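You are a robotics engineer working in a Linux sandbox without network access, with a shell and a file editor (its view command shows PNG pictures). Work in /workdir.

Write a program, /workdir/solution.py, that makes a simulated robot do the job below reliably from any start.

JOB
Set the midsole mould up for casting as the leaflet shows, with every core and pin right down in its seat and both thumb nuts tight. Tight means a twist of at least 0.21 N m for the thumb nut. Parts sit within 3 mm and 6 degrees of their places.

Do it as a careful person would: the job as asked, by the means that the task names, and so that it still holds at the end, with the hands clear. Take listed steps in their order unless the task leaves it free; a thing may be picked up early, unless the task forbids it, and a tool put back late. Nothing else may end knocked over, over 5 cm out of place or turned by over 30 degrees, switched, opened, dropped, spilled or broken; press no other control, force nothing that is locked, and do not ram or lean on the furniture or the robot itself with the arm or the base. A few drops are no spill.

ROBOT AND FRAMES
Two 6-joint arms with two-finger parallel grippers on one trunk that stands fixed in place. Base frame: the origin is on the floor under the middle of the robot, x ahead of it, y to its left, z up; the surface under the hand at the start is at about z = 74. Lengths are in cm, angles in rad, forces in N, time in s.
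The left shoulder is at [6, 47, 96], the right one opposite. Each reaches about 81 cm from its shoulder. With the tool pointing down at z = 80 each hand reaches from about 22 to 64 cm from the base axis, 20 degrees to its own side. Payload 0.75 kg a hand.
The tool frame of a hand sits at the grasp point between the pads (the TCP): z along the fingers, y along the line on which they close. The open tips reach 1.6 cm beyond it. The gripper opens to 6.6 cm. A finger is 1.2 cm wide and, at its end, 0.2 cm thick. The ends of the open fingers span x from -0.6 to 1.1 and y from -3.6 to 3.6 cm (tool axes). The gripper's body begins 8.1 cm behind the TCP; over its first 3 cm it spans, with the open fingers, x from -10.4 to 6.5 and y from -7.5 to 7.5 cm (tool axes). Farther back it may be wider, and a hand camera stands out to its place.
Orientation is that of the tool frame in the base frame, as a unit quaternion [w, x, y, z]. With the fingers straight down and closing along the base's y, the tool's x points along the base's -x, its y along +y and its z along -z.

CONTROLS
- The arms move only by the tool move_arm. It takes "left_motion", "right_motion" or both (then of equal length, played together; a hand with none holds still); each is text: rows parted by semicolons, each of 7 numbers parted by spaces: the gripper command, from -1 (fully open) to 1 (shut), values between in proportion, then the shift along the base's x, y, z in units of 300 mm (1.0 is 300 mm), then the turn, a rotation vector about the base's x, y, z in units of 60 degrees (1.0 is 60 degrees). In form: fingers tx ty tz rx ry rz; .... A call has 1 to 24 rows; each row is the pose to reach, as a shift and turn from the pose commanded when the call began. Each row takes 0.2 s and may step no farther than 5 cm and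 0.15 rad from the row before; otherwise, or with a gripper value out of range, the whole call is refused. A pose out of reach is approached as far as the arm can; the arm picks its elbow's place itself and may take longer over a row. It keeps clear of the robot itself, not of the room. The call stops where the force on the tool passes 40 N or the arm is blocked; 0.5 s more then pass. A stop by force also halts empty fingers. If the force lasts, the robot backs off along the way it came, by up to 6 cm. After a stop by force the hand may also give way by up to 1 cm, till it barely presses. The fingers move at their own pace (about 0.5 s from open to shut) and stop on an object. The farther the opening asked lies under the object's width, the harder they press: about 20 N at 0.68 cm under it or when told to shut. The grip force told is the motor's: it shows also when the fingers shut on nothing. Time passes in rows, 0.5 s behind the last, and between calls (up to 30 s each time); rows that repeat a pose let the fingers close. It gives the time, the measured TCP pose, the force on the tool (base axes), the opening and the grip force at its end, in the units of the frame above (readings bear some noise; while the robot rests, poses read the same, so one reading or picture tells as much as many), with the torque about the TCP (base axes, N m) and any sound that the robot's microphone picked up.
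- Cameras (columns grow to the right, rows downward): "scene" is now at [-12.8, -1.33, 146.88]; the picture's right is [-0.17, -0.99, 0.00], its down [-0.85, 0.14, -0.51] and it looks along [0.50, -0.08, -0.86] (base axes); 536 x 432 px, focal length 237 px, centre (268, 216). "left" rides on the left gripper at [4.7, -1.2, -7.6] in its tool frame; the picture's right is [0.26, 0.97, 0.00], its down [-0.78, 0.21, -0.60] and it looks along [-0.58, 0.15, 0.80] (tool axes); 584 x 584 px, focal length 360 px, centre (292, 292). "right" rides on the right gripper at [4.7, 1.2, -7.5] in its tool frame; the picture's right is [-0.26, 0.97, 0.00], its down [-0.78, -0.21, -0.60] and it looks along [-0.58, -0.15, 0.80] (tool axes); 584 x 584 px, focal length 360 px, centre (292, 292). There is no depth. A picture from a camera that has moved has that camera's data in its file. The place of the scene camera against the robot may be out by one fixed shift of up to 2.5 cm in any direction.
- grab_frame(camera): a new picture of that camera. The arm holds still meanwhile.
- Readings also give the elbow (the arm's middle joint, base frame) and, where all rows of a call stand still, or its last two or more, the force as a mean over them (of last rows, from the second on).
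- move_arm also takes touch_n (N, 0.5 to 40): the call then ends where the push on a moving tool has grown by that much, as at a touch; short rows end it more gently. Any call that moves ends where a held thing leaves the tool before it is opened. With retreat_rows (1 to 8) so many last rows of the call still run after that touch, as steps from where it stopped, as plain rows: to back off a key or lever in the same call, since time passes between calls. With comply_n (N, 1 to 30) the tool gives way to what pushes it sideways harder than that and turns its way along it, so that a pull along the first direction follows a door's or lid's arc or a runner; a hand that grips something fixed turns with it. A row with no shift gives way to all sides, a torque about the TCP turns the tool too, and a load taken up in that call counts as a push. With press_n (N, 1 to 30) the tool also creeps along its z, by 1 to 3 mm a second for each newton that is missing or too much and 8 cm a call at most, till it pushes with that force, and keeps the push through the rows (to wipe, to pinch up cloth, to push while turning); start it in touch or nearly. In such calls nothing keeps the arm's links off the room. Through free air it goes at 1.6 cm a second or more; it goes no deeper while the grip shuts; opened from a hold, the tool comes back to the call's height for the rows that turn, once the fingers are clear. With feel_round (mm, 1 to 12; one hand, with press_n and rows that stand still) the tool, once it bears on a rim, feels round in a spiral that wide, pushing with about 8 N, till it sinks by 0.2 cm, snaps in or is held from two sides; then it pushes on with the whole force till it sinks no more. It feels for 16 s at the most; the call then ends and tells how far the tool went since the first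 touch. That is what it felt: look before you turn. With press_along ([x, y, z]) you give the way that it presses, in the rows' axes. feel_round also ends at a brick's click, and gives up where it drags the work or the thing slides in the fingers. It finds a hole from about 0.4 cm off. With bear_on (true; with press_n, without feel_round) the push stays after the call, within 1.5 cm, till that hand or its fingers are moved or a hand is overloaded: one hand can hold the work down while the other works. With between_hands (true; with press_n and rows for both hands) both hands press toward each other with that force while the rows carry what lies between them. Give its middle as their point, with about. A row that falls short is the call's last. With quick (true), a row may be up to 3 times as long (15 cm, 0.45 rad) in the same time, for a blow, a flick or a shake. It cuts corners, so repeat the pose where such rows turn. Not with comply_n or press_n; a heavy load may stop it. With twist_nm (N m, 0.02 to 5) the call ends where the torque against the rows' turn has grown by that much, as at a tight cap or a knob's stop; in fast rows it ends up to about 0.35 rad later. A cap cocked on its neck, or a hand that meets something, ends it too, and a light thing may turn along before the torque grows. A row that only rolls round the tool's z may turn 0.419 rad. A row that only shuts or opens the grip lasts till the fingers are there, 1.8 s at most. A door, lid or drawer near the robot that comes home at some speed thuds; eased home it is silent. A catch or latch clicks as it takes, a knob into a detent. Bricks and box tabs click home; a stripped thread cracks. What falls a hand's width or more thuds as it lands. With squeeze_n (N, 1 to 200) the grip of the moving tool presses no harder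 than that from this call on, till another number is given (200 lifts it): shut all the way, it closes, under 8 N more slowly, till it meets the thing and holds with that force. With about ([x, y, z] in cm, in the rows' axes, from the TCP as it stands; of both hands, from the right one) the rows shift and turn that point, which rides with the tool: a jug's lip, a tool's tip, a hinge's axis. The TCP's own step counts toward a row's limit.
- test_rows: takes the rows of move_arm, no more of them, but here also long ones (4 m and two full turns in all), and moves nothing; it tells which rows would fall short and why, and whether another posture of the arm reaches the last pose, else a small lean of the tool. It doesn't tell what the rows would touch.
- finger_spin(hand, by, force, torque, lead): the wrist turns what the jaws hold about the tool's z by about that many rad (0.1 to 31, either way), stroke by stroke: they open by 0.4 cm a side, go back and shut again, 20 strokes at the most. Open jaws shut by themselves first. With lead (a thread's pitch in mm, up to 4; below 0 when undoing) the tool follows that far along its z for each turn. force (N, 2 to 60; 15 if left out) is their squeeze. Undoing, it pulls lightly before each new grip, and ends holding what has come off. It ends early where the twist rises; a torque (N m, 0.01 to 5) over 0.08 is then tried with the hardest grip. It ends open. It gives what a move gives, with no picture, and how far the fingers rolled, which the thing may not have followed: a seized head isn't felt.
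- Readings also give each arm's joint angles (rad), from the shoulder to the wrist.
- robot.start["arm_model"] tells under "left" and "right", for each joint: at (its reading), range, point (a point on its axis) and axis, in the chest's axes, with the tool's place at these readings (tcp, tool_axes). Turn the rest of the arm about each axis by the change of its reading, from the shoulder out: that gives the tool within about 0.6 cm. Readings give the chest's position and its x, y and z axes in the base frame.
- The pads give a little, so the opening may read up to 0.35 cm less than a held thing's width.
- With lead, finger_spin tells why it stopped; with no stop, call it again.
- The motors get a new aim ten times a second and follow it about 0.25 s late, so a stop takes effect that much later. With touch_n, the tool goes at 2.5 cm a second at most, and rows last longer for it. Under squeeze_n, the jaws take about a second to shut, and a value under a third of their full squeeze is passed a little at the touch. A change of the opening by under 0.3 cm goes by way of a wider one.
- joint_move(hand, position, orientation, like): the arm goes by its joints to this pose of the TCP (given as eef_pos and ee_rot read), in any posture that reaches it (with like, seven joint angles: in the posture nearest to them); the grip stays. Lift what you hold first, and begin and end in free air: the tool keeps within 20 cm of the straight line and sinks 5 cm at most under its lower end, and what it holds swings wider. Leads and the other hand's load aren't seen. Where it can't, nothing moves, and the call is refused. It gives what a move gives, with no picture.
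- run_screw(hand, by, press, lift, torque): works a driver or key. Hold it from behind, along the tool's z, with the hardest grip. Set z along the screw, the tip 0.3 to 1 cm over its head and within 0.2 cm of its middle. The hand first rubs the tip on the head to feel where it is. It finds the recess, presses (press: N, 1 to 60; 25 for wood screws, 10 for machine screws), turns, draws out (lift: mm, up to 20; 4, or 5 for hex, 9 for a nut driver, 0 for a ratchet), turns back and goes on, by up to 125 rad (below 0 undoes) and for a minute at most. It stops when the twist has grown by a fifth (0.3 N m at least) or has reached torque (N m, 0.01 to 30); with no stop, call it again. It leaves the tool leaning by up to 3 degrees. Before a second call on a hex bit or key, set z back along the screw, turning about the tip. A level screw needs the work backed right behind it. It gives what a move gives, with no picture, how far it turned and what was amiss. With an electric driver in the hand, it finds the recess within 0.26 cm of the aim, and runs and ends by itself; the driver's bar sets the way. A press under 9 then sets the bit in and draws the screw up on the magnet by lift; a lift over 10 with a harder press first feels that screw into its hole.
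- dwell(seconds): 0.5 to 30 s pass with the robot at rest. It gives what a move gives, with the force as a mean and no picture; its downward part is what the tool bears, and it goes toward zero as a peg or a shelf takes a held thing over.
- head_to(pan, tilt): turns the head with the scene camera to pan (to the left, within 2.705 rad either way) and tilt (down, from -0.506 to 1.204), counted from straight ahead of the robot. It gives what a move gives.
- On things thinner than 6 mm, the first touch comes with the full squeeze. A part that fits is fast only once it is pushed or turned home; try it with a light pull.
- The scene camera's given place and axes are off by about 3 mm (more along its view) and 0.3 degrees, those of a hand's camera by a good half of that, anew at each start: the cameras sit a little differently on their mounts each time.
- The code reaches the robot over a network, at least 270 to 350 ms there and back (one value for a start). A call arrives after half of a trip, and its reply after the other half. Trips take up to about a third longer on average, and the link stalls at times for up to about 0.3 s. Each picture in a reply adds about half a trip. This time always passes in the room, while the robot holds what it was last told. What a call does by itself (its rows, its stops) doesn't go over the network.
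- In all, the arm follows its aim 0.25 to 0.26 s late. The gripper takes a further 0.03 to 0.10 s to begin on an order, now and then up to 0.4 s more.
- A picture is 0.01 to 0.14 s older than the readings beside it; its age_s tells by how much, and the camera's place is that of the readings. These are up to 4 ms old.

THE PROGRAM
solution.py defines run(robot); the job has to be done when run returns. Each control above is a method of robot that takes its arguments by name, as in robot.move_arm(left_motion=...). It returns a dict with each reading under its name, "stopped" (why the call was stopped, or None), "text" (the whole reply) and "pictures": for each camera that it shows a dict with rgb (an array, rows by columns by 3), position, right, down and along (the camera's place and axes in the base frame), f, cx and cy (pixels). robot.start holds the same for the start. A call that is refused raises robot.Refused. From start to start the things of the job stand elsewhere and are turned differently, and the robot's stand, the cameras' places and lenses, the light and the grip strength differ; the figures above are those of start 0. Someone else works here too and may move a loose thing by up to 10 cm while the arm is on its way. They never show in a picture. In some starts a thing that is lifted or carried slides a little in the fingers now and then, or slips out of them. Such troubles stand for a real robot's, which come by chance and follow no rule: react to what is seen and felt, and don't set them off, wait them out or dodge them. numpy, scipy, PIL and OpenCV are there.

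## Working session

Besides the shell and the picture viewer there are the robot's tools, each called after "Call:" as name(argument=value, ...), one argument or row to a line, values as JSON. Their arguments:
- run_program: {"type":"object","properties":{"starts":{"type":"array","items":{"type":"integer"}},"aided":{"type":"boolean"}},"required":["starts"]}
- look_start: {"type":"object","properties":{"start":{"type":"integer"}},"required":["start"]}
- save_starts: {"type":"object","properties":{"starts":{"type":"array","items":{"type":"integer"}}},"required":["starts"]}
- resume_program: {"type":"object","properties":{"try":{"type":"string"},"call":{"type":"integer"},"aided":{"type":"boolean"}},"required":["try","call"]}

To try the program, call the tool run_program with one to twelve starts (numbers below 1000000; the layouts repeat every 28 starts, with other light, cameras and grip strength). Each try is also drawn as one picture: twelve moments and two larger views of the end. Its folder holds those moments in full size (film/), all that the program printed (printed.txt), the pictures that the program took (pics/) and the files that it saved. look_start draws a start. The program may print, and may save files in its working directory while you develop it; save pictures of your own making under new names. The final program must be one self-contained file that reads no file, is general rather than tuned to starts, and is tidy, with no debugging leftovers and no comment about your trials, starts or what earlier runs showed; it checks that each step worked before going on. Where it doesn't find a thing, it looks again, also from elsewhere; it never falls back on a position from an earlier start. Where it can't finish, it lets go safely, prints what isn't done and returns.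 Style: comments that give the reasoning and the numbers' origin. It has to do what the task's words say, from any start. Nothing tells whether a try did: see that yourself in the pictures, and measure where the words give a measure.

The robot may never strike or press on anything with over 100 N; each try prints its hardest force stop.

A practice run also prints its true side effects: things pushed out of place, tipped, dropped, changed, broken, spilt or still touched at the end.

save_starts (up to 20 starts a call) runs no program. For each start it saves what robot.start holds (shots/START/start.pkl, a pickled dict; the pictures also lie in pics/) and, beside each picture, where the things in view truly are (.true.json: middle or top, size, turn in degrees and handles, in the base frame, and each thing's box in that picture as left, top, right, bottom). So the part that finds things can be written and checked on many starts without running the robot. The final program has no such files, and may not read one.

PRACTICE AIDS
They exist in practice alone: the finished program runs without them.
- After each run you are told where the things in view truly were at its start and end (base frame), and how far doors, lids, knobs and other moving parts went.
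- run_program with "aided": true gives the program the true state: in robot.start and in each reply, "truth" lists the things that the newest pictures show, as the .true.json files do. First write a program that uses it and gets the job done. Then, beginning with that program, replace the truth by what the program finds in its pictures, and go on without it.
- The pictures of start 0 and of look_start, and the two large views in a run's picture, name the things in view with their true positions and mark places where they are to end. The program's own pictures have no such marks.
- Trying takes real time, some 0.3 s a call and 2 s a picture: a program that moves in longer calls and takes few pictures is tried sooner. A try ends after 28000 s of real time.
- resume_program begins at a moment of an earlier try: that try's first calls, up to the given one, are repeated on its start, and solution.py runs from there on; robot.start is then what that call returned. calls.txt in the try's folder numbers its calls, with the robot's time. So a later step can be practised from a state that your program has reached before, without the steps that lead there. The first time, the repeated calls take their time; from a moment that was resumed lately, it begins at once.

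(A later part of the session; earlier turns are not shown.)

```bash
cd /workdir; cat src/60_plan.py
```

```text
# ---------------------------------------------------------------- choosing how to hold and where to look from

SPARE = 1.1                 # how much wider than a part the fingers open
LEAST_SPARE = 0.45          # where there is no room for that; the hand is set to about 0.15


def tool_axes(tilt, azimuth=0.0):
    """Fingers down, leaning by tilt toward the azimuth; the camera is on the side away from it."""
    return rotm(UP * azimuth) @ rotm((0, -tilt, 0)) @ np.diag([-1.0, 1.0, -1.0])


def hand_dots(arm, opening):
    """Points on the fingers and on the rest of the hand, in the tool's frame."""
    return finger_dots(opening), arm.body


def clearance(arm, T, dots, solids, level=-np.inf):
    """The least gap between the hand at T and some solids. The fingers aren't tested against what stays under the
    level; the body, whose shape is known less well, counts as 0.5 cm larger."""
    fingers, body = (apply(T, points) for points in dots)
    least = 5.0
    for solid in solids:
        top = solid.points[:, 2].max()
        for points, larger in ((body, 0.5), (fingers, 0.0))[:1 + (top > level + 0.1)]:
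            points = points[points[:, 2] < top + least + larger]
            if len(points):
                least = min(least, solid.gap(points).min() - larger)
    # The robot keeps its hands off its own deck, which lies behind x = 17 and under z = 88. Places here are those
    # that the head sees, so the deck is shifted with the shoulder.
    deck = min(np.maximum(points[:, 0] - 16.8 - arm.errors[12], points[:, 2] - 87.8).min()
               for points in (fingers, body))
    return min(least, deck, body[:, 2].min() - BENCH - 0.5)


class Grips:
    """Ways to hold a part: tool poses in its frame, each with the width between the pads and a cost."""

    def __init__(self, ways):
        self.poses, self.widths, self.costs = (np.array(column) for column in zip(*ways))
        self.by_ends = np.abs(self.poses[:, 2, 1]) > 0.5


def grips_for(kind):
    # The fingers close across the part's length, turned by one of these angles. An oval is so nearly round that
    # friction holds it at any angle.
    closings = {ARCH: [0, np.pi / 2], PLATE: [np.pi / 2, -np.pi / 2]}.get(
        kind, np.arange(-3, 5) * np.pi / 8 if kind.period else [0])
    ways = []

    def add(hold, axes, width, cost, depths=(0.8, 0.5, 0.25, 0.0)):
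        ways.extend((pose((*kind.body.middle[:2], hold), axes) @ pose(UP * depth - TIP), width,
                     cost + 2 * (0.8 - depth) ** 2) for depth in depths)

    for closing in closings:
        width = np.ptp(kind.body.points @ heading(closing + np.pi / 2))
        for (rank, hold), tilt in product(enumerate(kind.holds), np.arange(-36, 36) * np.pi / 36):
            cost = 0.6 * abs(np.sin(closing)) + abs(np.sin(2 * closing)) + 0.4 * rank
            add(hold, tool_axes(tilt, closing), width, cost)
        # What has rolled up to a wall is taken by its two ends, or a pin by those of its head, over the stem.
        for end in (-1, 1) * kind.rolls:
            axes = rotm(UP * closing) @ rotm((end * np.pi / 2, 0, 0))
            add(kind.height / 2, axes, kind.height, 2.0)
            if kind is PIN:
                add(kind.body.middle[2], axes, kind.height - kind.neck, 2.0, [-0.2])
    if kind is PIN:
        # A steep hand reaches well past the axis of so short a head only across its top.
        for tilt in np.arange(5, 13) * np.pi / 36:
            add(3.3, tool_axes(tilt), kind.width, 0.4, [0.5])
    return Grips(ways)


class Site:
    """A pose of a part, as a place where one arm takes it or leaves it. Each grip can be used in every turn that
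    leaves the part looking the same."""

    def __init__(self, bench, arm, part, T, grips, rise=3.5, wanted=None, shunned=False):
        kind = part.kind
        self.bench, self.arm, self.part, self.T = bench, arm, part, T
        self.grips, self.turns, self.known = grips, kind.turns, {}
        self.solids = bench.solids(part)
        self.level = bench.level_under(apply(T, kind.body.middle), part)
        if kind is PLATE:
            self.solids, self.level = self.solids + [PLATE_SLAB.at(T)], T[2, 3] + PLATE_THICKNESS
        self.tools = T @ kind.turns @ grips.poses[:, None]
        upward, height = self.tools[..., 2, :3], self.tools[..., 2, 3]
        ends = height + upward @ TIP - 0.49 * np.abs(upward[..., 0])
        floor = ends - self.level - (grips.widths[:, None] / 2 + 0.9) * np.abs(upward[..., 1])
        if abs(self.level - bench.mould[2, 3] - FLOOR) < 0.01:
            # The cavity is wide enough for the fingers, so its walls don't count. They may come down to its floor,
            # since a core that is well into its pocket drops the rest of the way.
            self.level, floor = bench.mould[2, 3], floor + 0.3
        likely = (floor > 0.28) & (upward[..., 2] < -0.45)
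        if wanted is not None:
            likely &= wanted[:, None]
        tools = self.tools[likely]
        # Tilted a little with the camera low, the hand sees a part's foot and the hole under it.
        tilt = -np.arcsin(tools[:, 2, 0])
        self.costs = np.full(floor.shape, np.inf)
        q = arm.joints_for(tools)
        self.costs[likely] = (arm.strain(q) + 0.2 * arm.strain(arm.joints_for(raised(tools, rise))) +
                              np.where(tilt > 0.25, 2.0, 4.0) * (tilt - 0.25) ** 2 +
                              8 * np.maximum(0.55 - floor[likely], 0) ** 2 +
                              0.08 * np.fmax(arm.outreach(q) - arm.LIFTING_REACH, 0) * (kind is PLATE))
        if kind.rolls and abs(T[2, 2]) < 0.7:
            # A lying part is squeezed out of the fingers unless they reach past its axis.
            self.costs += 40 * np.maximum(ends - apply(T, kind.body.middle)[2] + 0.25, 0) ** 2 * ~grips.by_ends[:, None]
        for tool in part.missed:
            self.costs += 3 * (np.abs(self.tools - tool).max((-1, -2)) < 0.35)
        self.costs += 20 * np.reshape(shunned, (-1, 1))
        self.bounds = self.costs.min(1)

    def best(self, grip):
        """The cost of a grip in its best turn, that turn, and how wide the fingers may open there."""
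        if grip not in self.known:
            best = np.inf, None, None
            for spare, extra in ((SPARE, 0.0), (LEAST_SPARE, 2.5)):
                opening = self.grips.widths[grip] + spare
                dots = hand_dots(self.arm, opening)
                for turn in np.argsort(self.costs[grip]):
                    if self.costs[grip, turn] + extra >= best[0]:
                        break
                    gap = clearance(self.arm, self.tools[grip, turn], dots, self.solids, self.level)
                    cost = self.costs[grip, turn] + extra + 6 * max(0.9 - gap, 0) ** 2
                    if gap > 0.1 and cost < best[0]:
                        best = cost, self.turns[turn], opening
            self.known[grip] = best
        return self.known[grip]

    def can_lift(self, grip):
        return (self.part.kind is not PLATE or
                plan_drag(self.bench, self.arm, self.part, self.T, self.tools[grip, 0]) is not None)


class Move:
    """The cheapest way for one arm to take a part from one site to another, if there is one below a limit."""

    def __init__(self, part, source, target, limit=np.inf):
        self.part, self.arm, self.cost, self.final = part, source.arm, np.inf, True
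        self.level = source.level
        grips = source.grips
        bounds = grips.costs + source.bounds + target.bounds
        for grip in np.argsort(bounds):
            if bounds[grip] >= min(self.cost, limit):
                break
            leave, leave_turn, leave_opening = target.best(grip)
            if (leave < np.inf and grips.costs[grip] + leave + source.best(grip)[0] < min(self.cost, limit) and
                    source.can_lift(grip)):
                take, self.take_turn, self.take_opening = source.best(grip)
                self.cost = grips.costs[grip] + leave + take
                self.grip, self.width = grips.poses[grip], grips.widths[grip]
                self.goal, self.leave_opening = target.T @ leave_turn, leave_opening


def plan_drag(bench, arm, part, T, tool):
    """The shortest free way to slide the plate from T to where the shoulder can lift it; None if there is none."""
    solids, dots = bench.solids(part), apply(T, part.kind.dots)
    dots = dots[dots[:, 2] > T[2, 3] + 0.3]

    def gaps(way):
        return np.array([solid.gap(dots + way).min() for solid in solids])

    needed = np.minimum(gaps(0 * UP) - 0.1, 1.5)
    directions = [-heading(arm.bearing(tool[:3, 3]) + turn) for turn in (0, 0.4, -0.4, 0.8, -0.8, 1.2, -1.2)]
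    for length in np.arange(0, 15, 1.0):
        for direction in directions:
            way = length * direction
            if (arm.outreach(arm.joints_for(pose(way) @ tool)) < arm.LIFTING_REACH and
                    bench.bears(apply(T, 0.6 * PLATE_SLAB.points) + way) and
                    all((gaps(part_way * direction) > needed).all() for part_way in np.arange(length, 0, -1.5))):
                return way
    return None


def free_spots(bench, part, near):
    """Poses in which a part could lie on the open bench, spot by spot outward from a point."""
    kind, solids = part.kind, bench.solids(part)
    for spot in sorted(scattered(upright((*near, BENCH)), 21, 3.0), key=lambda T: np.linalg.norm(T[:2, 3] - near)):
        poses = []
        for rest in kind.rests:
            span = 2 * np.pi if abs(rest[2, 2]) < 0.5 else kind.period or 0.1
            for yaw in np.arange(0, span - 0.01, np.pi / 6):
                T = spot @ upright((0, 0, 0), yaw_of(bench.mould) + yaw) @ rest
                dots = apply(T, kind.dots)
                if bench.bears(dots) and min(solid.gap(dots).min() for solid in solids) > (1.8 if kind is PLATE else 3):
                    poses.append(T)
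        if poses:
            yield poses


def plan_move(bench, arms, parts, goal, rise, gauge):
    """The next move toward a goal for one of some like parts: straight there if that is handy enough, else to a spot
    on the bench where either hand can take it in another way. With gauge, the last grip should be across its width."""
    grips = grips_for(parts[0].kind)
    best, least, ends = None, np.inf, []
    for part in parts:
        sources = [Site(bench, arm, part, part.T, grips) for arm in arms]
        shunned = gauge & (grips.widths > part.kind.width + 0.1)
        targets = [Site(bench, arm, part, goal, grips, rise, shunned=shunned) for arm in arms]
        ends += [(part, source, target) for source in sources for target in targets
                 if source.bounds.min() + target.bounds.min() < np.inf]
        # What lies against something may be propped up by 15 degrees, which hardly shows in the fingers. Laid on the
        # open bench, it settles flat.
        dots = apply(part.T, part.kind.dots)
        risk = 8 * (abs(part.T[2, 2]) < 0.7 and min(solid.gap(dots).min() for solid in bench.solids(part)) < 0.5)
        for source, target in zip(sources, targets):
            move = Move(part, source, target, least - risk)
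            if move.cost < np.inf:
                best, least = move, move.cost + risk
    # Setting a part down and taking it again is only worth it where it spares much awkwardness.
    extra = 4
    for part, source, target in sorted(ends, key=lambda end: end[1].bounds.min() + end[2].bounds.min()):
        # Each arm works most easily about 27 cm ahead of its shoulder and as far inward.
        near = np.mean([site.arm.chain.shoulder[:2] * (1, 0.43) + (27, 0) for site in (source, target)], axis=0)
        for count, poses in zip(range(10), free_spots(bench, part, near)):
            if source.bounds.min() + target.bounds.min() + extra >= least or (count >= 3 and least < np.inf):
                break
            for T in poses:
                first = Move(part, source, Site(bench, source.arm, part, T, grips, wanted=source.bounds < np.inf),
                             least - extra - target.bounds.min())
                if first.cost < np.inf:
                    second = Move(part, Site(bench, target.arm, part, T, grips, wanted=target.bounds < np.inf), target,
                                  least - extra - first.cost)
                    if second.cost < np.inf:
                        best, least, first.final = first, first.cost + second.cost + extra, False
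    return best


def plan_turn(bench, arm, goal, rise):
    """The turn of a goal that best suits the hold that the hand has on its part, and how wide the fingers may open
    there. The goal is None if no turn will do."""
    hold = Grips([(inv(arm.held), arm.width + 0.15, 0.0)])
    _, turn, opening = Site(bench, arm, arm.load, goal, hold, rise).best(0)
    return (None, None) if turn is None else (goal @ turn, opening)


def plan_aside(bench, arm):
    """Where the part in the hand can be put down on the bench, with the grip that it has."""
    part, dots = arm.load, hand_dots(arm, arm.width + SPARE)
    for poses in free_spots(bench, part, arm.chain.shoulder[:2] * (1, 0.55) + (30, 0)):
        poses = (np.array(poses)[:, None] @ part.kind.turns).reshape(-1, 4, 4)
        tools = poses @ inv(arm.held)
        costs = arm.strain(arm.joints_for(tools)) + 3 * (1 + tools[:, 2, 2])
        for k in np.argsort(costs)[:np.isfinite(costs).sum()]:
            if (apply(tools[k], dots[0])[:, 2].min() > BENCH and
                    clearance(arm, tools[k], dots, bench.solids(part)) > 0.5):
                return poses[k]
    raise Missing(f"there is no room to put the {part.kind.name} down")


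def plan_stroke(bench, arm, nut, centre, opening):
    """A cost, the tool's pose at the beginning of a clockwise stroke on a nut that is down, and the stroke's angle.
    The nut has eight flats, so a stroke is a whole number of eighths."""
    dots, solids, choices = hand_dots(arm, opening), bench.solids(nut), []
    for eighths in (4, 3, 2, 1):
        span = eighths * np.pi / 4
        for tilt in np.arange(0, 1.0, 0.05):
            for middle in arm.bearing(centre) + np.arange(-1.2, 1.21, 0.1):
                # The fingers' ends stay 0.45 over the plate and reach a little past the stud.
                T = pose(centre + UP * (0.55 + 0.25 * np.sin(tilt) + 0.35 * np.cos(tilt)),
                         tool_axes(tilt, middle + span / 2)) @ pose(0.35 * UP - TIP)
                poses = swung(T, centre, np.linspace(0.1, -span - 0.25, 9))
                strain = arm.strain(arm.joints_for(np.array([poses, raised(poses, THREAD + 0.3)])))
                choices.append((strain.max() + 3 * tilt ** 2 + 4 / eighths, T, span, poses))
    for cost, T, span, poses in sorted(choices, key=lambda choice: choice[0]):
        if cost < np.inf and all(clearance(arm, P, dots, solids, centre[2]) > 0.45 for P in poses):
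            return cost, T, span
    return np.inf, None, None


def viewpoint(bench, arm, point, distance, slant=0.8, side=0.0):
    """A cost and a tool pose from which the hand's camera sees a point. The line of sight should lean by slant from
    the vertical and be turned by side from the arm's own bearing."""
    solids, dots, choices = bench.solids(), hand_dots(arm, arm.FULL_WIDTH), []
    for tilt in np.arange(-0.2, 0.9, 0.15):
        for turn in np.arange(-1.5, 1.6, 0.25):
            axes = tool_axes(tilt, arm.bearing(point) + turn)
            for lower in (0.0, 0.25, 0.45):
                sight = axes @ rotm((0, lower, 0)) @ arm.mount[:3, 2]
                for further in (1.0, 1.12, 1.3, 1.6):
                    choices.append((pose(point - further * distance * sight - axes @ arm.mount[:3, 3], axes),
                                    12 * (np.arccos(-sight[2]) - slant) ** 2 + 3 * (turn - side) ** 2 + lower +
                                    4 * (further - 1)))
    poses, costs = (np.array(column) for column in zip(*choices))
    costs += arm.strain(arm.joints_for(poses))
    blocks = [solid for solid in solids if solid.gap(point) > 0.8]
    for k in np.argsort(costs)[:np.isfinite(costs).sum()]:
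        eye = apply(poses[k], arm.mount[:3, 3])
        if (apply(poses[k], dots[0])[:, 2].min() > BENCH + 3 and
                not any(solid.hides(point, eye, 0.6) for solid in blocks) and
                clearance(arm, poses[k], dots, solids) > (1.5 if arm.calibrated else 4.5)):
            return costs[k], poses[k]
    return np.inf, None


def plan_way(bench, arm, goal):
    """Joint values up, across and down to a tool pose. The way is as low as is safe, so that a part that slips
    doesn't fall far."""
    here, solids = arm.tool, bench.solids(arm.load)
    fingers, body = hand_dots(arm, max(arm.width, arm.opening))
    if arm.load is not None:
        fingers = np.vstack([fingers, apply(arm.held, arm.load.kind.dots)])
    step = 3.0 if arm.load is None else 2.2

    def gap(T):
        return clearance(arm, T, (fingers, body), solids)

    def free(poses, margin):
        return all(gap(T) > margin for T in poses)

    def lifted(T, height, back):
        """T at that height, and at least so far back toward the shoulder as the arm's length asks for."""
        for way in np.arange(back, 15, 1.0):
            P = pose(UP * max(height - T[2, 3], 0) - way * heading(arm.bearing(T[:3, 3]))) @ T
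            if arm.joints_for(P)[2] > 0.45:
                slope = (between(T, P, share) for share in np.linspace(0.2, 1, 5))
                return P if not way or free(slope, min(gap(T) - 0.1, 1.4)) else None
        return None

    for back in (0, 5, 10):
        for height in min(here[2, 3], goal[2, 3]) + np.arange(0, 24, 1.5):
            start, end = lifted(here, height, back), lifted(goal, height, back)
            if start is None or end is None:
                continue
            across = arm.arc(start, end, step)
            poses = [start] + [arm.tool_at(q) for q in across]
            if all(apply(T, fingers)[:, 2].min() > BENCH + 2.5 for T in poses) and free(poses, 1.4):
                # The arm follows 0.25 s late; a row's wait at each corner keeps it from cutting them.
                up = [] if apart(start, here) < 0.2 else [arm.line(here, start, 1.5), arm.joints_for(start)]
                down = [] if apart(end, goal) < 0.01 else [across[-1], arm.line(end, goal, 1.5)]
                return np.vstack(up + [across] + down)
    raise Setback("no free way")
```

```bash
cd /workdir; cat src/00_head.py src/25_parts.py; cat dev/lib.py; cat dev/ar5.py
```

```text
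"""Sets the midsole mould up for casting, in the order of its leaflet.

Lengths are in cm and angles in rad. A pose is a 4 x 4 matrix; a twist is a shift and a rotation vector.
"""
from contextlib import suppress
from itertools import product

import cv2
import numpy as np
from scipy.interpolate import CubicSpline
from scipy.spatial import ConvexHull
from scipy.spatial.transform import Rotation


class Setback(Exception):
    """A step didn't go as planned. The job then looks again and tries anew."""


class Lost(Setback):
    """A part is no longer at the place where it was."""

    def __init__(self, place, message):
        super().__init__(message)
        self.place = place


class Missing(Setback):
    """Trying anew wouldn't help."""


# ---------------------------------------------------------------- poses

UP = np.array([0.0, 0.0, 1.0])


def unit(v):
    v = np.asarray(v, float)
    return v / np.maximum(np.linalg.norm(v, axis=-1, keepdims=True), 1e-9)


def rotm(vector):
    return cv2.Rodrigues(np.array(vector, float))[0]


def rotv(matrix):
    return Rotation.from_matrix(matrix).as_rotvec()


def wrap(angle, period=2 * np.pi):
    return (angle + period / 2) % period - period / 2


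def pose(place=(0, 0, 0), rotation=np.eye(3)):
    T = np.eye(4)
    T[:3, :3], T[:3, 3] = rotation, place
    return T


def upright(place, yaw=0.0):
    return pose(place, rotm(UP * yaw))


def inv(T):
    return pose(-T[:3, :3].T @ T[:3, 3], T[:3, :3].T)


def apply(T, points):
    return np.asarray(points, float) @ T[:3, :3].T + T[:3, 3]


def raised(T, height):
    return pose(UP * height) @ T


def twist(x):
    return pose(x[:3], rotm(x[3:]))


def untwist(T):
    return np.r_[T[:3, 3], rotv(T[:3, :3])]


def adjoint(T):
    """Turns a small twist in T's own frame into the same twist in the frame that T is given in."""
    R = T[:3, :3]
    return np.block([[R, np.cross(T[:3, 3], R.T).T], [np.zeros((3, 3)), R]])


def between(A, B, share):
    turn = rotv(B[:3, :3] @ A[:3, :3].T)
    return pose(A[:3, 3] + share * (B[:3, 3] - A[:3, 3]), rotm(share * turn) @ A[:3, :3])


def swung(T, centre, turns):
    """The poses that T takes when it is turned about the vertical through a centre."""
    return np.array([upright(centre, turn) @ pose(-centre) @ T for turn in turns])


def heading(angle):
    return np.array([np.cos(angle), np.sin(angle), 0.0])


def yaw_of(T):
    return np.arctan2(T[1, 0], T[0, 0])


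def lean_of(T):
    return np.arccos(np.clip(T[2, 2], -1, 1))


def apart(A, B):
    return np.linalg.norm(A[:3, 3] - B[:3, 3])


def spread(*deviations):
    return np.diag(np.square(np.array(deviations, float)))


# ---------------------------------------------------------------- the loose parts and their rack

class Kind:
    """A sort of part. Its frame lies in the middle of its foot, with x along its length.

    body is the piece that the fingers take, at one of the heights in holds, and stem a piece below it. rim is the
    border of the top face and marks are other edges on that face. period is the turn after which the part looks the
    same (0 if round). rests names the ways in which it can lie on a level surface. play is how far from the middle
    of its seat it still finds its way in."""

    def __init__(self, name, hue, body, holds=(), rim=None, stem=None, marks=None, period=0.0, rests=("upright",),
                 play=0.08):
        self.name, self.hue, self.body, self.rim, self.stem, self.period = name, hue, body, rim, stem, period
        self.holds, self.colour, self.play = holds, MIXES[hue], play
        self.marks = np.zeros((0, 14)) if marks is None else marks
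        self.length, self.width = np.ptp(body.points[:, :2], axis=0)
        self.neck, self.height = body.points[:, 2].min(), body.points[:, 2].max()
        self.solids = [body] if stem is None else [body, stem]
        self.points = np.vstack([solid.points for solid in self.solids])
        self.hulls = [solid.blunted() for solid in self.solids]
        self.dots = np.vstack([hull.dots(1.2) for hull in self.hulls])
        ways = {"upright": np.eye(4), "lying": pose(UP * self.width / 2, rotm((np.pi / 2, 0, 0))),
                "upside down": pose(UP * self.height, rotm((np.pi, 0, 0)))}
        self.rests, self.rolls = [ways[way] for way in rests], "lying" in rests
        # The turns that it is tried in when it is first seen: at rest, and leaning in steps of 30 degrees.
        self.restings = [rotm(UP * yaw) @ rest[:3, :3] for rest in self.rests
                         for yaw in np.arange(0, 6.28 if abs(rest[2, 2]) < 0.5 else period or 0.1, np.pi / 8)]
        self.leanings = [rotm(UP * yaw) @ rotm((lean, 0, 0)) @ rotm(UP * spin) for lean in np.arange(7) * np.pi / 6
                         for yaw in np.linspace(0, 2 * np.pi, int(1 + 10 * np.sin(lean)), endpoint=False)
                         for spin in np.arange(0, period or 0.1, np.pi / 3)]
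        self.turns = np.array([upright((0, 0, 0), yaw) for yaw in np.arange(0, 6.28, period or np.pi / 16)])

    def edges(self, eye):
        steel = self.hue == "steel"
        outline, stem = self.body.outline(eye, self.colour, either=steel), np.zeros((0, 14))
        if self.stem is not None:
            # A red pin's stem is of bare steel.
            stem = self.stem.outline(eye, GREY if self.hue == "red" else self.colour, either=self.hue == "red")
            body = self.body.hit(eye, stem[:, :3] - eye, 0.05)
            # In front of the body, only shading sets the stem off.
            stem[np.isfinite(body), 9:] = 0.5, 0.5, 0.5, 0.6, True
            stem = stem[body > 1]
            outline = outline[np.isinf(self.stem.hit(eye, outline[:, :3] - eye, 0.05))]
        if eye[2] < self.height + 0.5:
            return np.vstack([outline, stem])

        def frontal(table):
            """A wall seen at a grazing angle mirrors the bench, and then the rim above it looks like the outline."""
            outward = -unit(table[:, 6:9] * [1, 1, 0])
            return np.clip(((unit(eye - table[:, :3]) * outward).sum(1) - 0.2) / 0.3, 0, 1)

        lower = (outline[:, 2] < (self.neck + self.height) / 2) & (np.abs(outline[:, 5]) < 0.7)
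        outline[lower, 12] *= frontal(outline[lower])
        rim = facing(self.rim, eye, -1.0)
        crease = frontal(rim) > 0.3
        rim[:, 9:12], rim[:, 13] = np.where(crease[:, None], 0.5, self.colour), crease | steel
        rim[:, 12] = 0.6
        return np.vstack([outline[outline[:, 12] > 0.05], stem, rim, self.marks])


class Plate(Kind):
    def edges(self, eye):
        return np.vstack([unhidden(PLATE_TOP, eye, [PLATE_HANDLE], 0.1),
                          facing(HANDLE_FOOT, eye, 0.5), facing(HANDLE_TOP, eye, -0.5)])


def oval_core(name, hue, a, b):
    """Both ends are chamfered by 0.1 over 0.24."""
    angle = np.arange(48) * np.pi / 24
    body = Solid(np.vstack([np.c_[(a - less) * np.cos(angle), (b - less) * np.sin(angle), np.full(48, z)]
                            for less, z in ((0.1, 0.0), (0.0, 0.25), (0.0, 1.97), (0.11, 2.2))]))
    return Kind(name, hue, body, (1.5, 1.1), ring(0, 0, 2.2, a - 0.11, b - 0.11, 56, -1), period=np.pi,
                rests=("upright", "lying"), play=0.12)


def arch_core(a, b, height, chamfer):
    """All its edges are chamfered, and both borders of a chamfer show."""
    half = np.array([a, b, height / 2])
    body = Solid([UP * height / 2 + signs * (half - chamfer * (1 - axis))
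                  for axis in np.eye(3) for signs in product((-1, 1), repeat=3)])
    rims = [frame((less - a, a - less), (less - b, b - less), height - chamfer + less, 0.15, -1)
            for less in (chamfer, 0)]
    return Kind("arch core", "brass", body, (1.1,), np.vstack(rims), period=np.pi)


ARCH = arch_core(1.3, 0.7, 1.3, 0.08)
BALL = oval_core("ball core", "green", 1.49, 1.39)
HEEL = oval_core("heel core", "blue", 1.285, 1.09)
GUIDE = Kind("guide pin", "steel", lathe([(0.4, 0.0), (0.6, 0.38), (0.6, 4.02), (0.4, 4.4)], sides=32), (3.3, 2.6),
             ring(0, 0, 4.4, 0.4, None, 18, -1), marks=ring(0, 0, 4.4, 0.4, None, 24, -1), rests=("lying", "upright"),
             play=0.16)
PLATE = Plate("cover plate", "steel", PLATE_HANDLE, (2.3,), stem=PLATE_SLAB, period=2 * np.pi, play=0.22)
NUT = Kind("thumb nut", "brass", lathe([(1.465, 0.5), (1.465, 1.5)]), (1.15, 0.85),
           ring(0, 0, 1.5, 1.465, None, 48, -1), lathe([(0.8, 0.0), (0.8, 0.5)], sides=16),
           ring(0, 0, 1.5, 0.42, count=24), rests=("upright", "upside down", "lying"))
PIN = Kind("core pin", "red", lathe([(0.63, 2.15), (0.63, 3.37), (0.52, 3.48)], sides=32), (3.0, 2.7, 2.35),
           ring(0, 0, 3.48, 0.52, None, 20, -1), lathe([(0.08, 0.0), (0.25, 0.35), (0.25, 2.15)], sides=16),
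           rests=("lying", "upside down"), play=0.16)
BUSH = Kind("sprue bush", "brass", lathe([(1.1, 0.85), (1.1, 2.2)]), (1.75, 1.35), ring(0, 0, 2.2, 1.1, None, 40, -1),
            lathe([(0.5, 0.0), (0.5, 0.85)], sides=16), ring(0, 0, 2.2, 0.5, count=24),
            rests=("upright", "upside down", "lying"))
THREAD = 0.77               # how high a nut stands over the plate when it is just set on its stud
PITCH = 0.125
COLOURED = [ARCH, BALL, HEEL, NUT, PIN, BUSH]

# What a patch of colour stands for until it has been seen from near by.
LUMPS = {hue: Kind("something " + hue, hue, lathe([(1.3, 0.0), (1.3, 2.0)], sides=8)) for hue in MIXES}

# The rack's frame lies in the middle of its top face, with x toward the end that holds the guide pins.
RACK_HEIGHT = 2.4
RACK_BLOCK = box((-9.8, 9.8), (-4.4, 4.4), (-RACK_HEIGHT, 0.0))
RACK_TABS = box((-11.8, 11.8), (-1.0, 1.0), (-RACK_HEIGHT, -1.7))
RACK_PLACES = ([(PIN, (x, y, -PIN.neck)) for x in (-7.6, -3.8, 0.0) for y in (-2.2, 2.2)] +
               [(GUIDE, (x, y, -1.6)) for x, y in ((7.6, -2.2), (7.6, 2.2), (3.8, 2.2))])
RACK_TOP = frame((-9.8, 9.8), (-4.4, 4.4), 0, 0.4)
RACK_CREASE = frame((-9.8, 9.8), (-4.4, 4.4), 0, 0.4, -1, weight=0.5)
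RACK_FOOT = frame((-9.8, 9.8), (-4.4, 4.4), -RACK_HEIGHT, 0.5, weight=0.7)
RACK_HOLE = ring(3.8, -2.2, 0, 0.55, count=24)


def rack_edges(eye):
    return np.vstack([facing(RACK_TOP, eye, -0.01), facing(RACK_FOOT, eye, 2.0), facing(RACK_CREASE, eye, -2.0),
                      RACK_HOLE])
import glob,pickle,json,sys
_src=''.join(open(f).read() for f in sorted(glob.glob('/workdir/src/*.py')))
import os; open('/tmp/all_src%d.py'%os.getpid(),'w').write(_src); os.replace('/tmp/all_src%d.py'%os.getpid(),'/tmp/all_src.py')
exec(compile(_src,'/tmp/all_src.py','exec'))
np.set_printoptions(precision=3,suppress=True,linewidth=200)
def overlay(v,items,crop=None,sc=2,gamma=0.7):
    """items: (shape,T) ; returns upright BGR"""
    im=cv2.resize(np.uint8(255*(np.clip(v.rgb[...,::-1],0,255)/255)**gamma),None,fx=sc,fy=sc,interpolation=cv2.INTER_CUBIC); allp=[]
    for shape,T in items:
        M=inv(v.camera)@T; t=shape(inv(M)[:3,3]); px,n,d=v.lay(M,t); ok=(d>2)&v.inside(px)&v.in_sight(px,d)
        if ok.sum()==0: continue
        off,w=v.seek(t[ok],px[ok],n[ok],d[ok],2.5,0.9); allp.append(px[ok])
        for u,o,ww in zip(px[ok],off,w): cv2.circle(im,tuple(((u+0.5)*sc*4-2).astype(int)),4,(0,255,0) if abs(o)<1.3 and ww>0.023 else (255,0,255),-1,shift=2)
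    if crop and allp:
        c=(np.vstack(allp).min(0)+np.vstack(allp).max(0))/2*sc; im=cv2.getRectSubPix(im,(crop,crop),tuple(map(float,c)))
    return im[::-1,::-1].copy()
def sheet(ims,cols,out='/workdir/view/a.png'):
    ims=list(ims)
    while len(ims)%cols: ims.append(0*ims[0])
    cv2.imwrite(out,np.vstack([np.hstack(ims[i:i+cols]) for i in range(0,len(ims),cols)]))
def load(run):
    return pickle.load(open(sorted(glob.glob('/workdir/runs/'+run+'*'))[0]+'/log.pkl','rb'))
def view_of(e,camera=None):
    k,p=next(iter(e['out']['pictures'].items())); v=View(dict(p,rgb=cv2.imdecode(e['jpg'][k],1)))
    if camera is not None: v.camera=camera
    return v
def zoom(v,p,half=2.4,size=300,gamma=0.7,marks=()):
    c=v.project(np.array(p,float)); r=half*v.f/apply(inv(v.camera),p)[2]; s=size/(2*r)
    A=np.array([[-s,0,size/2+s*c[0]],[0,-s,size/2+s*c[1]]])
    im=cv2.warpAffine(np.uint8(255*(np.clip(v.rgb[...,::-1],0,255)/255)**gamma),A,(size,size),flags=cv2.INTER_CUBIC)
    for P,col in marks:
        for u in v.project(P): cv2.circle(im,tuple(((A@np.r_[u,1])*4).astype(int)),4,col,-1,shift=2)
    return im
def scatter(x,y,title='',size=280,c=None):
    im=np.full((size,size,3),255,np.uint8); x=np.array(x); y=np.array(y); lx,hx,ly,hy=x.min(),x.max()+1e-9,y.min(),y.max()+1e-9
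    P=lambda a,b:(int(10+(a-lx)/(hx-lx)*(size-20)),int(size-15-(b-ly)/(hy-ly)*(size-45)))
    cv2.line(im,P(0,ly),P(0,hy),(200,200,200)); cv2.line(im,P(lx,0),P(hx,0),(200,200,200))
    for i,(a,b) in enumerate(zip(x,y)):
        s=i/len(x) if c is None else c[i]; cv2.circle(im,P(a,b),2,(int(255*(1-s)),0,int(255*s)),-1)
    cv2.putText(im,title,(2,12),0,0.42,(0,0,0)); cv2.putText(im,'x %.1f..%.1f y %.2f..%.2f'%(lx,hx,ly,hy),(2,size-3),0,0.4,(0,90,0)); return im
def state(name):
    K={k.name:k for k in COLOURED+[GUIDE,PLATE]+list(LUMPS.values())}
    class U(pickle.Unpickler):
        def persistent_load(self,p): return None if p[0]=='robot' else K[p[1]] if p[0]=='kind' else K[p[1]].edges
        def find_class(self,m,n): return globals()[n] if m in('__main__','builtins') and n in globals() else super().find_class(m,n)
    return U(open('/tmp/state/%s.pkl'%name,'rb')).load()
_state=state
def state(name):
    j=_state(name)
    for p in j.bench.parts: p.__dict__.setdefault('missed',[])
    return j
KINDS={k.name:k for k in COLOURED+[GUIDE,PLATE]+list(LUMPS.values())}
def recs(run):
    d=sorted(glob.glob('/workdir/runs/'+run))[0]; R,top=pickle.load(open(d+'/rec.pkl','rb')); return R,top,pickle.load(open(d+'/log.pkl','rb'))
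def bench_of(r,top):
    b=Bench(); b.mould,b.rack,b.leaflet,b.top=r['mould'],r['rack'],r['leaflet'],top
    for n,T,loose,vague in r['parts']:
        p=Part(KINDS[n],T,vague); p.loose=loose; b.parts.append(p)
    return b
def rview(L,r):
    e=L[r['n']]; v=view_of(e,r['camera'])
    if 'hand' in r: v.hand=v.depth=r['hand'].astype(np.float32)
    elif 'depth' in e: v.hand=v.depth=e['depth'].astype(np.float32)
    return v
def truth(L,n,name,p):
    for e in L[n::-1]:
        T=e['out'].get('truth'); T=T['things'] if isinstance(T,dict) else T
        got=[t for t in T or [] if t['name']==name]
        if got: return min(got,key=lambda t:np.linalg.norm(np.array(t['centre'])-p))
exec(open('/workdir/dev/lib.py').read())
j=state('027_start26_39'); b=j.bench; seen=set()
print([a.calibrated for a in j.arms], b.mould[:3,3], yaw_of(b.mould))
for a in j.arms: a.calibrated=True
L0=inv(b.mould)@b.leaflet
for x,y in product((44,48.5,54.5,58.5),(-18,-12.8,-8,0)):
    print(x,y,end=' '); b.mould=upright((x,y,77.8),-np.pi/2); b.leaflet=b.mould@L0; b.parts=[]; b.rack=upright((50,-45,76.4))
    S=b.mould@pose((*ARCH_SEAT,-1.4)); p=apply(S,ARCH.body.middle)
    for arm in j.arms:
        corner = wrap(yaw_of(b.mould) + np.pi / 4 - arm.bearing(p), np.pi / 2); out=[]
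        for slant,side in [(0.8, corner), (0.65, corner + 0.25), (0.9, corner - 0.25), (0.7, corner + 0.5), (0.7, corner - 0.5)]:
            ch=[(*viewpoint(b,a,p,12,slant,side),a) for a in j.arms]; _,V,a=min(ch,key=lambda c:c[0]+1.5*(c[2] is not arm))
            if V is None: out.append('-'); continue
            e=unit((inv(S)@V@a.mount)[:2,3]); out.append('%s%.0f'%(a.side[0],np.degrees(np.arcsin(abs(e[0])))))
        print(arm.side,out,end=' ')
    print()
```

```bash
cd /workdir; cat src/80_job.py
```

```text
# ---------------------------------------------------------------- the job

class Seat:
    """A place in the mould: the height of the part's foot there, and how far it has to go in."""

    def __init__(self, kind, place, height, depth):
        self.kind, self.offset, self.depth = kind, pose((*place, height)), depth
        self.part, self.done, self.tries = None, False, 0
        self.thread = THREAD        # how far a nut has yet to go down


def leaflet_steps():
    top = PLATE_THICKNESS
    return [[Seat(ARCH, ARCH_SEAT, -1.4, 0.6)],
            [Seat(BALL, BALL_SEAT, -1.4, 0.6)],
            [Seat(HEEL, HEEL_SEAT, -1.4, 0.6)],
            [Seat(GUIDE, place, -1.8, 1.8) for place in GUIDE_HOLES],
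            [Seat(PLATE, (0, 0), 0.0, 2.6)],
            [Seat(NUT, place, top, 1.2) for place in STUDS],
            [Seat(PIN, place, top - PIN.neck, PIN.neck) for place in PIN_HOLES],
            [Seat(BUSH, SPRUE_HOLE, top - 0.7, 0.7)]]


class Job(Hands):
    def __init__(self, robot):
        super().__init__(robot)
        self.steps = leaflet_steps()
        self.last_seen = None

    # ---- finding

    def survey(self):
        bench, wrong = self.bench, []
        for pan, tilt in ((-0.15, 0.8), (0.15, 0.7), (-0.45, 0.9), (0.5, 0.8), (0.0, 0.95)):
            view = self.overview(pan, tilt)
            if bench.lay_out(view, wrong):
                bench.find_plate(view)
                bench.notice(view)
                try:
                    self.use(min(self.arms, key=lambda arm: apart(bench.rack, pose(arm.chain.shoulder))))
                    return self.see_rack()
                except Setback as setback:
                    print(setback)
                    wrong = [] if self.arm.calibrated or wrong else [bench.mould]
                    for arm in self.arms:
                        self.park(arm)
                        arm.forget()
        raise Missing("the mould and the rack can't be made out")

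    def at_hand(self, kind):
        return [part for part in self.bench.parts if part.kind is kind and part.loose and not part.vague]

    def see_plate(self, part):
        """At first the plate is taken to lie level, though either way round."""
        ways = (0.8, 0.0, 0.04, 0.003), (0.4, 0.5, 1.0, 0.1), (0.7, -0.7, 1.0, 0.1)
        slant, side, height, lean = ways[part.looks - 1]
        for view in self.views_of(part.middle, 22, [(slant, side)]):
            view.blocked_by(self.bench.screens(part))
            fits = []
            for T in (part.T, part.T @ upright((0, 0, 0), np.pi)):
                cov = self.arm.doubt(view, T) + resting(T, T[:3, 3], 1.5, height, lean, 0.1)
                fits.append(view.find(PLATE.edges, T, cov, 0.12))
            fit = max(fits, key=lambda fit: fit.count)
            if fit.share > 0.6:
                part.T, part.vague = fit.T, False

    def inspect(self, kind, count=1):
        """Has a close look at what might be such a part, until so many are at hand. Tells whether they are."""
        bench = self.bench
        for _ in range(16):
            vague = [part for part in bench.parts if part.vague and part.kind.hue == kind.hue and part.looks < 3 and
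                     (part.kind is PLATE) == (kind is PLATE)]
            if len(self.at_hand(kind)) >= count or not vague:
                break
            part = min(vague, key=lambda part: np.linalg.norm(part.middle - self.arm.chain.shoulder) +
                       10 * part.looks + 100 * part.doubtful)
            part.looks += 1
            if kind is PLATE:
                self.see_plate(part)
            elif part.looks == 1 and kind is not GUIDE:
                for view in self.views_of(part.middle, 17, [(0.8, 0.0)]):
                    bench.notice(view)
            elif views := list(self.views_of(part.middle, 14, [(0.7, -0.9), (0.3, 0.0), (0.7, 0.9)])):
                bench.make_out(views, part)
        return len(self.at_hand(kind)) >= count

    def sweep(self, kind, points, near, count=1):
        """Looks at these points with the hands' cameras, the nearest first, until so many such parts are at hand."""
        while not self.inspect(kind, count):
            if not len(points):
                return False
            point = points[np.linalg.norm(points - near, axis=1).argmin()]
            done = np.linalg.norm(points - point, axis=1) < 2
            for view in self.views_of(point, 21, [(0.4, 0.0)]):
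                self.bench.notice(view)
                done |= self.bench.shows(view, points) & (np.linalg.norm(points - view.camera[:3, 3], axis=1) < 30)
                if kind is GUIDE:
                    self.bench.notice_guide(view, points[done])
            points = points[~done]
        return True

    def find(self, kind):
        """Sees to it that a part of this kind is at hand. One that has gone astray is looked for at once, where it
        was last seen. Then it looks from the head, then where the head can't see, and then everywhere in reach."""
        bench = self.bench
        if self.last_seen is None and self.inspect(kind):
            return
        near = bench.mould[:3, 3] if self.last_seen is None else self.last_seen
        points = np.array([(x, y, bench.level_under(np.array([x, y, 0.0])) + 1.0)
                           for x, y in View.GRID[::8, ::8][bench.top[::8, ::8]]
                           if min(np.linalg.norm(arm.chain.shoulder[:2] - (x, y)) for arm in self.arms) < 72])
        points = points[LEAFLET_WEDGE.at(bench.leaflet).gap(points) > 0]
        if self.last_seen is not None and kind is not PLATE:
            count = sum(seat.kind is kind and seat.part is None for seats in self.steps for seat in seats)
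            self.sweep(kind, points[np.linalg.norm((points - near)[:, :2], axis=1) < 11], near, count)
        self.last_seen = None
        if self.inspect(kind):
            return
        view = self.overview()
        bench.notice(view)
        if kind is PLATE:
            bench.find_plate(view)
        elif not self.sweep(kind, points[~bench.shows(view, points)], near):
            # It may have been taken for another part of its colour.
            for part in bench.parts:
                if part.loose and part.kind.hue == kind.hue and part.kind is not PLATE:
                    part.doubt()
            self.sweep(kind, points, near)
        if not self.inspect(kind):
            raise Missing(f"no {kind.name} is to be found")

    def study(self, part):
        """Looks from several sides at an oval core, whose turn one picture tells only to about 2 degrees."""
        bench, kind = self.bench, part.kind
        if kind in (BALL, HEEL) and part.yaw_doubt > 0.005 and lean_of(part.T) < 0.1:
            yaw, turns = yaw_of(part.T), []
            ways = [(0.8, side) for side in (-1.2, -0.4, 0.4, 1.2)]
            for view in self.views_of(apply(part.T, UP * kind.height), 10.5, ways):
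                if bench.shows_part(view, part):
                    fitted = bench.measure(view, part, self.arm.doubt(view, part.T))
                    seen = view.oval_yaw(kind, part.T) if fitted else None
                    if seen is not None:
                        turns.append(wrap(seen - yaw, np.pi))
                    if part.loose:
                        self.make_sure(view, part, fitted)
            if turns:
                part.T, part.yaw_doubt = upright(part.T[:3, 3], yaw + np.median(turns)), 0.002

    # ---- one seat

    def height_in(self, view, seat, least_share=0.5):
        """How high a picture shows a seat's part to stand over its place; None if it doesn't show it there."""
        part, T = seat.part, self.seen @ self.bench.mould @ seat.offset
        T = T @ upright((0, 0, 0), yaw_of(inv(T) @ part.T))
        view.blocked_by(self.bench.screens(part))
        starts = [raised(T, height) for height in np.arange(0, seat.depth + 0.1, 0.3)]
        cov = resting(T, T[:3, 3], 0.05, 0.5, 0.01, part.yaw_doubt)
        fit = view.best_fit(part.kind.edges, T, cov, starts)
        if fit.share < least_share:
            return None
        part.T = inv(self.seen) @ fit.T
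        return fit.T[2, 3] - T[2, 3]

    def bring(self, seat):
        """Takes a part to its seat, or one stage on the way there."""
        bench, kind = self.bench, seat.kind
        self.find(kind)
        parts = self.at_hand(kind)
        for part in parts:
            self.study(part)
        # After a mishap the arch core may have rolled over, and only its width between the fingers tells that.
        gauge = kind is ARCH and seat.tries > 1
        move = plan_move(bench, self.arms, parts, bench.mould @ seat.offset, seat.depth + 1.4, gauge)
        if move is None:
            parts[0].doubt()
            raise Setback(f"the {kind.name} can't be gripped where it lies")
        arm, part, goal, opening = move.arm, move.part, move.goal, move.leave_opening
        self.take(move)
        if np.abs(arm.held @ move.grip - np.eye(4)).max() > 0.3 and kind is not PLATE:
            # It has slid in the fingers, so another turn of the hand may now suit it better.
            choice = plan_turn(bench, arm, goal, seat.depth + 1.4)
            goal, opening = (goal, opening) if choice[0] is None else choice
        if not move.final:
            return self.lay(goal, opening)
        if kind is PLATE:
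            # The plate will hide the mould, so the hand takes its bearings short of it.
            T = raised(goal, 6.5) @ inv(arm.held)
            self.go(pose(10 * unit(T[:3, 0] * (1, 1, 0))) @ T)
            self.sight()
        if kind is NUT:
            self.start_thread(goal, seat.depth)
        else:
            self.insert(goal, seat.depth)
        self.let_go(part, opening)
        part.loose, seat.part, seat.thread = False, part, THREAD
        if kind is PLATE:
            self.landmark = PLATE.edges

    def fill(self, seat):
        if seat.part is None:
            self.bring(seat)
        if seat.part is not None:
            if seat.kind is NUT:
                self.tighten(seat)
            self.confirm(seat)
            seat.done = True

    def is_down(self, seat):
        """A picture tells a part's height to about 1.5 mm. Where one leaves a doubt, others are taken."""
        limit = 0.3 if seat.kind is NUT else 0.18
        # A core that sits cocked on its pocket's edge still matches half of the edges of a level one.
        height = self.height_in(self.sight(), seat, 0.72)
        if height is not None and height <= limit:
            return True
        views = self.views_of(seat.part.middle, 13, [(0.9, 0.5), (0.9, -0.5), (0.6, 0.0)])
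        return any(height is not None and height <= limit
                   for height in (self.height_in(view, seat, 0.6) for view in views))

    def lies_flat(self, seat):
        """A core can rest on the rim of its pocket, 0.6 up, and so lean by the angles given here. On the arch core,
        the one lean hardly shows along its length and the other hardly from the side, so the look is cornerwise."""
        bench, part, middle = self.bench, seat.part, pose(seat.kind.body.middle)
        leans = np.diag((0.75, 0.25, 0) if seat.kind is ARCH else (0.35, 0.35, 0))[:2]
        rests = [np.eye(4)] + [middle @ pose(0.3 * UP, rotm(lean)) @ inv(middle) for lean in (*leans, *-leans)]
        corner = wrap(yaw_of(bench.mould) + np.pi / 4 - self.arm.bearing(part.middle), np.pi / 2)
        ways = [(0.8, corner), (0.65, corner + 0.25), (0.9, corner - 0.25), (0.7, corner + 0.5), (0.7, corner - 0.5)]
        for view in self.views_of(part.middle, 12, ways):
            view.blocked_by(bench.screens(part))
            T = self.seen @ bench.mould @ seat.offset
            fits = [view.fit(seat.kind.edges, P, resting(P, part.middle, 0.1, 0.3, 0.12, 0.1)) for P in T @ rests]
            fit = max(fits, key=lambda fit: fit.score)
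            cornerwise = np.abs(unit((inv(T) @ view.camera)[:2, 3])).min() > np.sin(0.35)
            if cornerwise and fit.share > 0.7 and lean_of(fit.T) < 0.1 and fit.T[2, 3] < T[2, 3] + 0.18:
                return True
        return False

    def confirm(self, seat):
        """A part that isn't right in its seat is taken out again. Of the 6 degrees allowed, 3.5 are granted."""
        part, kind = seat.part, seat.kind
        if not self.is_down(seat) or (kind in (ARCH, BALL, HEEL) and not self.lies_flat(seat)):
            if kind is not NUT:
                part.doubt()
                seat.part = None
            raise Lost(part.middle, f"the {kind.name} isn't down in its seat")
        self.study(part)
        if kind in (BALL, HEEL) and abs(wrap(yaw_of(inv(self.bench.mould) @ part.T), np.pi)) > 0.06:
            part.loose, seat.part = True, None
            raise Setback(f"the {kind.name} is turned in its seat")

    # ---- the thumb nuts

    def start_thread(self, goal, depth):
        """Sets the nut on its stud and gives it a first turn, bearing down so that the thread takes."""
        arm, centre = self.arm, goal[:3, 3]
        goals = swung(raised(goal, THREAD), centre, np.arange(0, 0.9, 0.1))
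        strains = arm.strain(arm.joints_for(goals @ inv(arm.held)))
        self.insert(goals[np.cumprod(strains <= strains[0] + 0.7).sum() - 1], depth - THREAD)
        path = arm.joints_for(swung(raised(arm.tool, -0.4), apply(arm.tool, arm.held[:3, 3]), -np.arange(0, 1.7, 0.1)))
        count = max(1, np.cumprod(arm.strain(path) < 3).sum())
        arm.follow(path[:count], bear=True)

    def tighten(self, seat):
        """Runs the nut down stroke by stroke, and then turns it on until it withstands the grip."""
        nut, centre = seat.part, apply(self.bench.mould, seat.offset[:3, 3])
        # The hand strays by up to 0.6 on its way back round the nut.
        opening = NUT.width + 1.7
        _, first, span, arm = min(((*plan_stroke(self.bench, arm, nut, centre, opening), arm) for arm in self.arms),
                                  key=lambda choice: choice[0])
        if first is None:
            raise Missing("there is no room to turn the thumb nut")
        self.use(arm)
        arm.opening, pad = opening, TIP - 0.35 * UP
        self.go(raised(first, THREAD + 2.0))
        # Seven steps make an eighth of a turn; two more are kept in reserve.
        step, last = np.pi / 28, round(span * 28 / np.pi)
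        turned, look_at, begin = 0.0, 0.0, 0
        while turned < 3 * 2 * np.pi * THREAD / PITCH:
            if turned >= look_at:
                seen = self.height_in(self.sight(), seat)
                if seen is None:
                    nut.doubt()
                    seat.part = None
                    raise Lost(nut.middle, "the thumb nut has come off its stud")
                # Once the thread has taken, counting the turns tells the height better than a picture does.
                seat.thread = np.clip(np.clip(seat.thread, seen - 0.2, seen + 0.2), 0, THREAD)
                poses, look_at = self.seen @ swung(first, centre, -step * np.arange(last + 3)), turned + 2 * np.pi
            arm.settle(pad, apply(raised(poses[begin], seat.thread), pad), 0.12, 3, 0.2)
            arm.grip(0)
            if not -0.45 < arm.width - NUT.width < 0.2:
                raise Setback("the fingers didn't close on the thumb nut")
            stroke = raised(poses, seat.thread - 0.25 * (seat.thread > THREAD - 0.2))
            if seat.thread > 0.15:
                arm.follow(arm.joints_for(stroke[begin:last + 1]), bear=True, twist_nm=0.25)
                look_at = 0.0 if arm.reading["stopped"] else look_at
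            elif self.wrench(stroke[begin + 1:], pad):
                return self.let_go(nut)
            end = np.argmin([np.linalg.norm(rotv(T[:3, :3].T @ arm.tool[:3, :3])) for T in stroke])
            turned += max(step * (end - begin), 0.5)
            seat.thread = max(0, seat.thread - step * (end - begin) * PITCH / (2 * np.pi))
            # A stroke that broke off near the end probably began on the corners, so the next begins elsewhere.
            begin = (begin + 2) % 6 if seat.thread < 0.15 and end < last - 1 else 0
            arm.grip(opening)
            arm.follow(arm.joints_for(raised(poses[max(end, begin)::-1][:max(end - begin, 0) + 1], seat.thread + 0.1)))
        raise Missing("the thumb nut doesn't come tight")

    def wrench(self, stroke, pad):
        """Turns by a few degrees at a time, and tells whether the nut has prised the fingers open. Its flats rise
        by 1.1 cm a rad, so the least grip of 20 N takes 0.22 N m for that, and about 0.1 N m more for friction.
        Turning on from there would only work the fingers off the nut."""
        arm, path = self.arm, self.arm.joints_for(stroke)
        least, done, middle = arm.width, 0, apply(stroke[0], pad)
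        while done < len(path) and arm.width > NUT.width - 0.37:
            resisted = arm.width > least + 0.03
            steps = path[done:done + 1] if resisted else path[:-2][done:done + 3]
            if not len(steps) or np.linalg.norm((apply(arm.tool, pad) - middle)[:2]) > 0.55:
                break
            arm.follow(steps, 2, bear=True)
            if arm.width > least + 0.125:
                return True
            least, done = min(least, arm.width), done + len(steps)
        return False

    def recover(self):
        """Empties the hand and takes it clear. What it holds goes into the rack, on a free spot of the bench, or else
        on what lies right under it."""
        arm, part = self.arm, self.arm.load
        for step in [self.lift, self.rack_up, self.lay_aside] * (not arm.overloaded) + [self.lower]:
            if arm.load is not None and not arm.slipped:
                with suppress(Setback, self.robot.Refused):
                    step()
        if arm.slipped:
            # What has slipped out is first looked for straight under the hand.
            T, arm.load = arm.tool @ arm.held, None
            level = self.bench.level_under(apply(T, part.kind.body.middle), part)
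            fall = apply(T, part.kind.points)[:, 2].min() - level
            part.T, part.loose, part.vague, part.looks = raised(T, -max(fall, 0)), True, True, 0
            self.last_seen = part.middle
        with suppress(Setback, self.robot.Refused):
            self.let_go(part)

    def work(self):
        self.survey()
        for seats in self.steps:
            # The hand leans over what is nearer to it, so far seats come first. One that gives trouble waits.
            seats.sort(key=lambda seat: -apart(self.bench.mould @ seat.offset, pose(self.arm.chain.shoulder)))
            while empty := [seat for seat in seats if not seat.done]:
                seat = min(empty, key=lambda seat: seat.tries // 4)
                if seat.tries == 16:
                    raise Missing(f"the {seat.kind.name} couldn't be seated")
                seat.tries += 1
                try:
                    self.fill(seat)
                except Missing:
                    raise
                except (Setback, self.robot.Refused) as setback:
                    print(setback)
                    if isinstance(setback, Lost):
                        self.last_seen = setback.place
                    self.recover()


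def run(robot):
    job = Job(robot)
    try:
        job.work()
    except (Setback, robot.Refused) as setback:
        print("Gave up:", setback)
        job.recover()
    left = [seat.kind.name for seats in job.steps for seat in seats if not seat.done]
    if left:
        print("Not done:", ", ".join(left))
    for arm in job.arms:
        with suppress(Setback, robot.Refused):
            job.park(arm)
```

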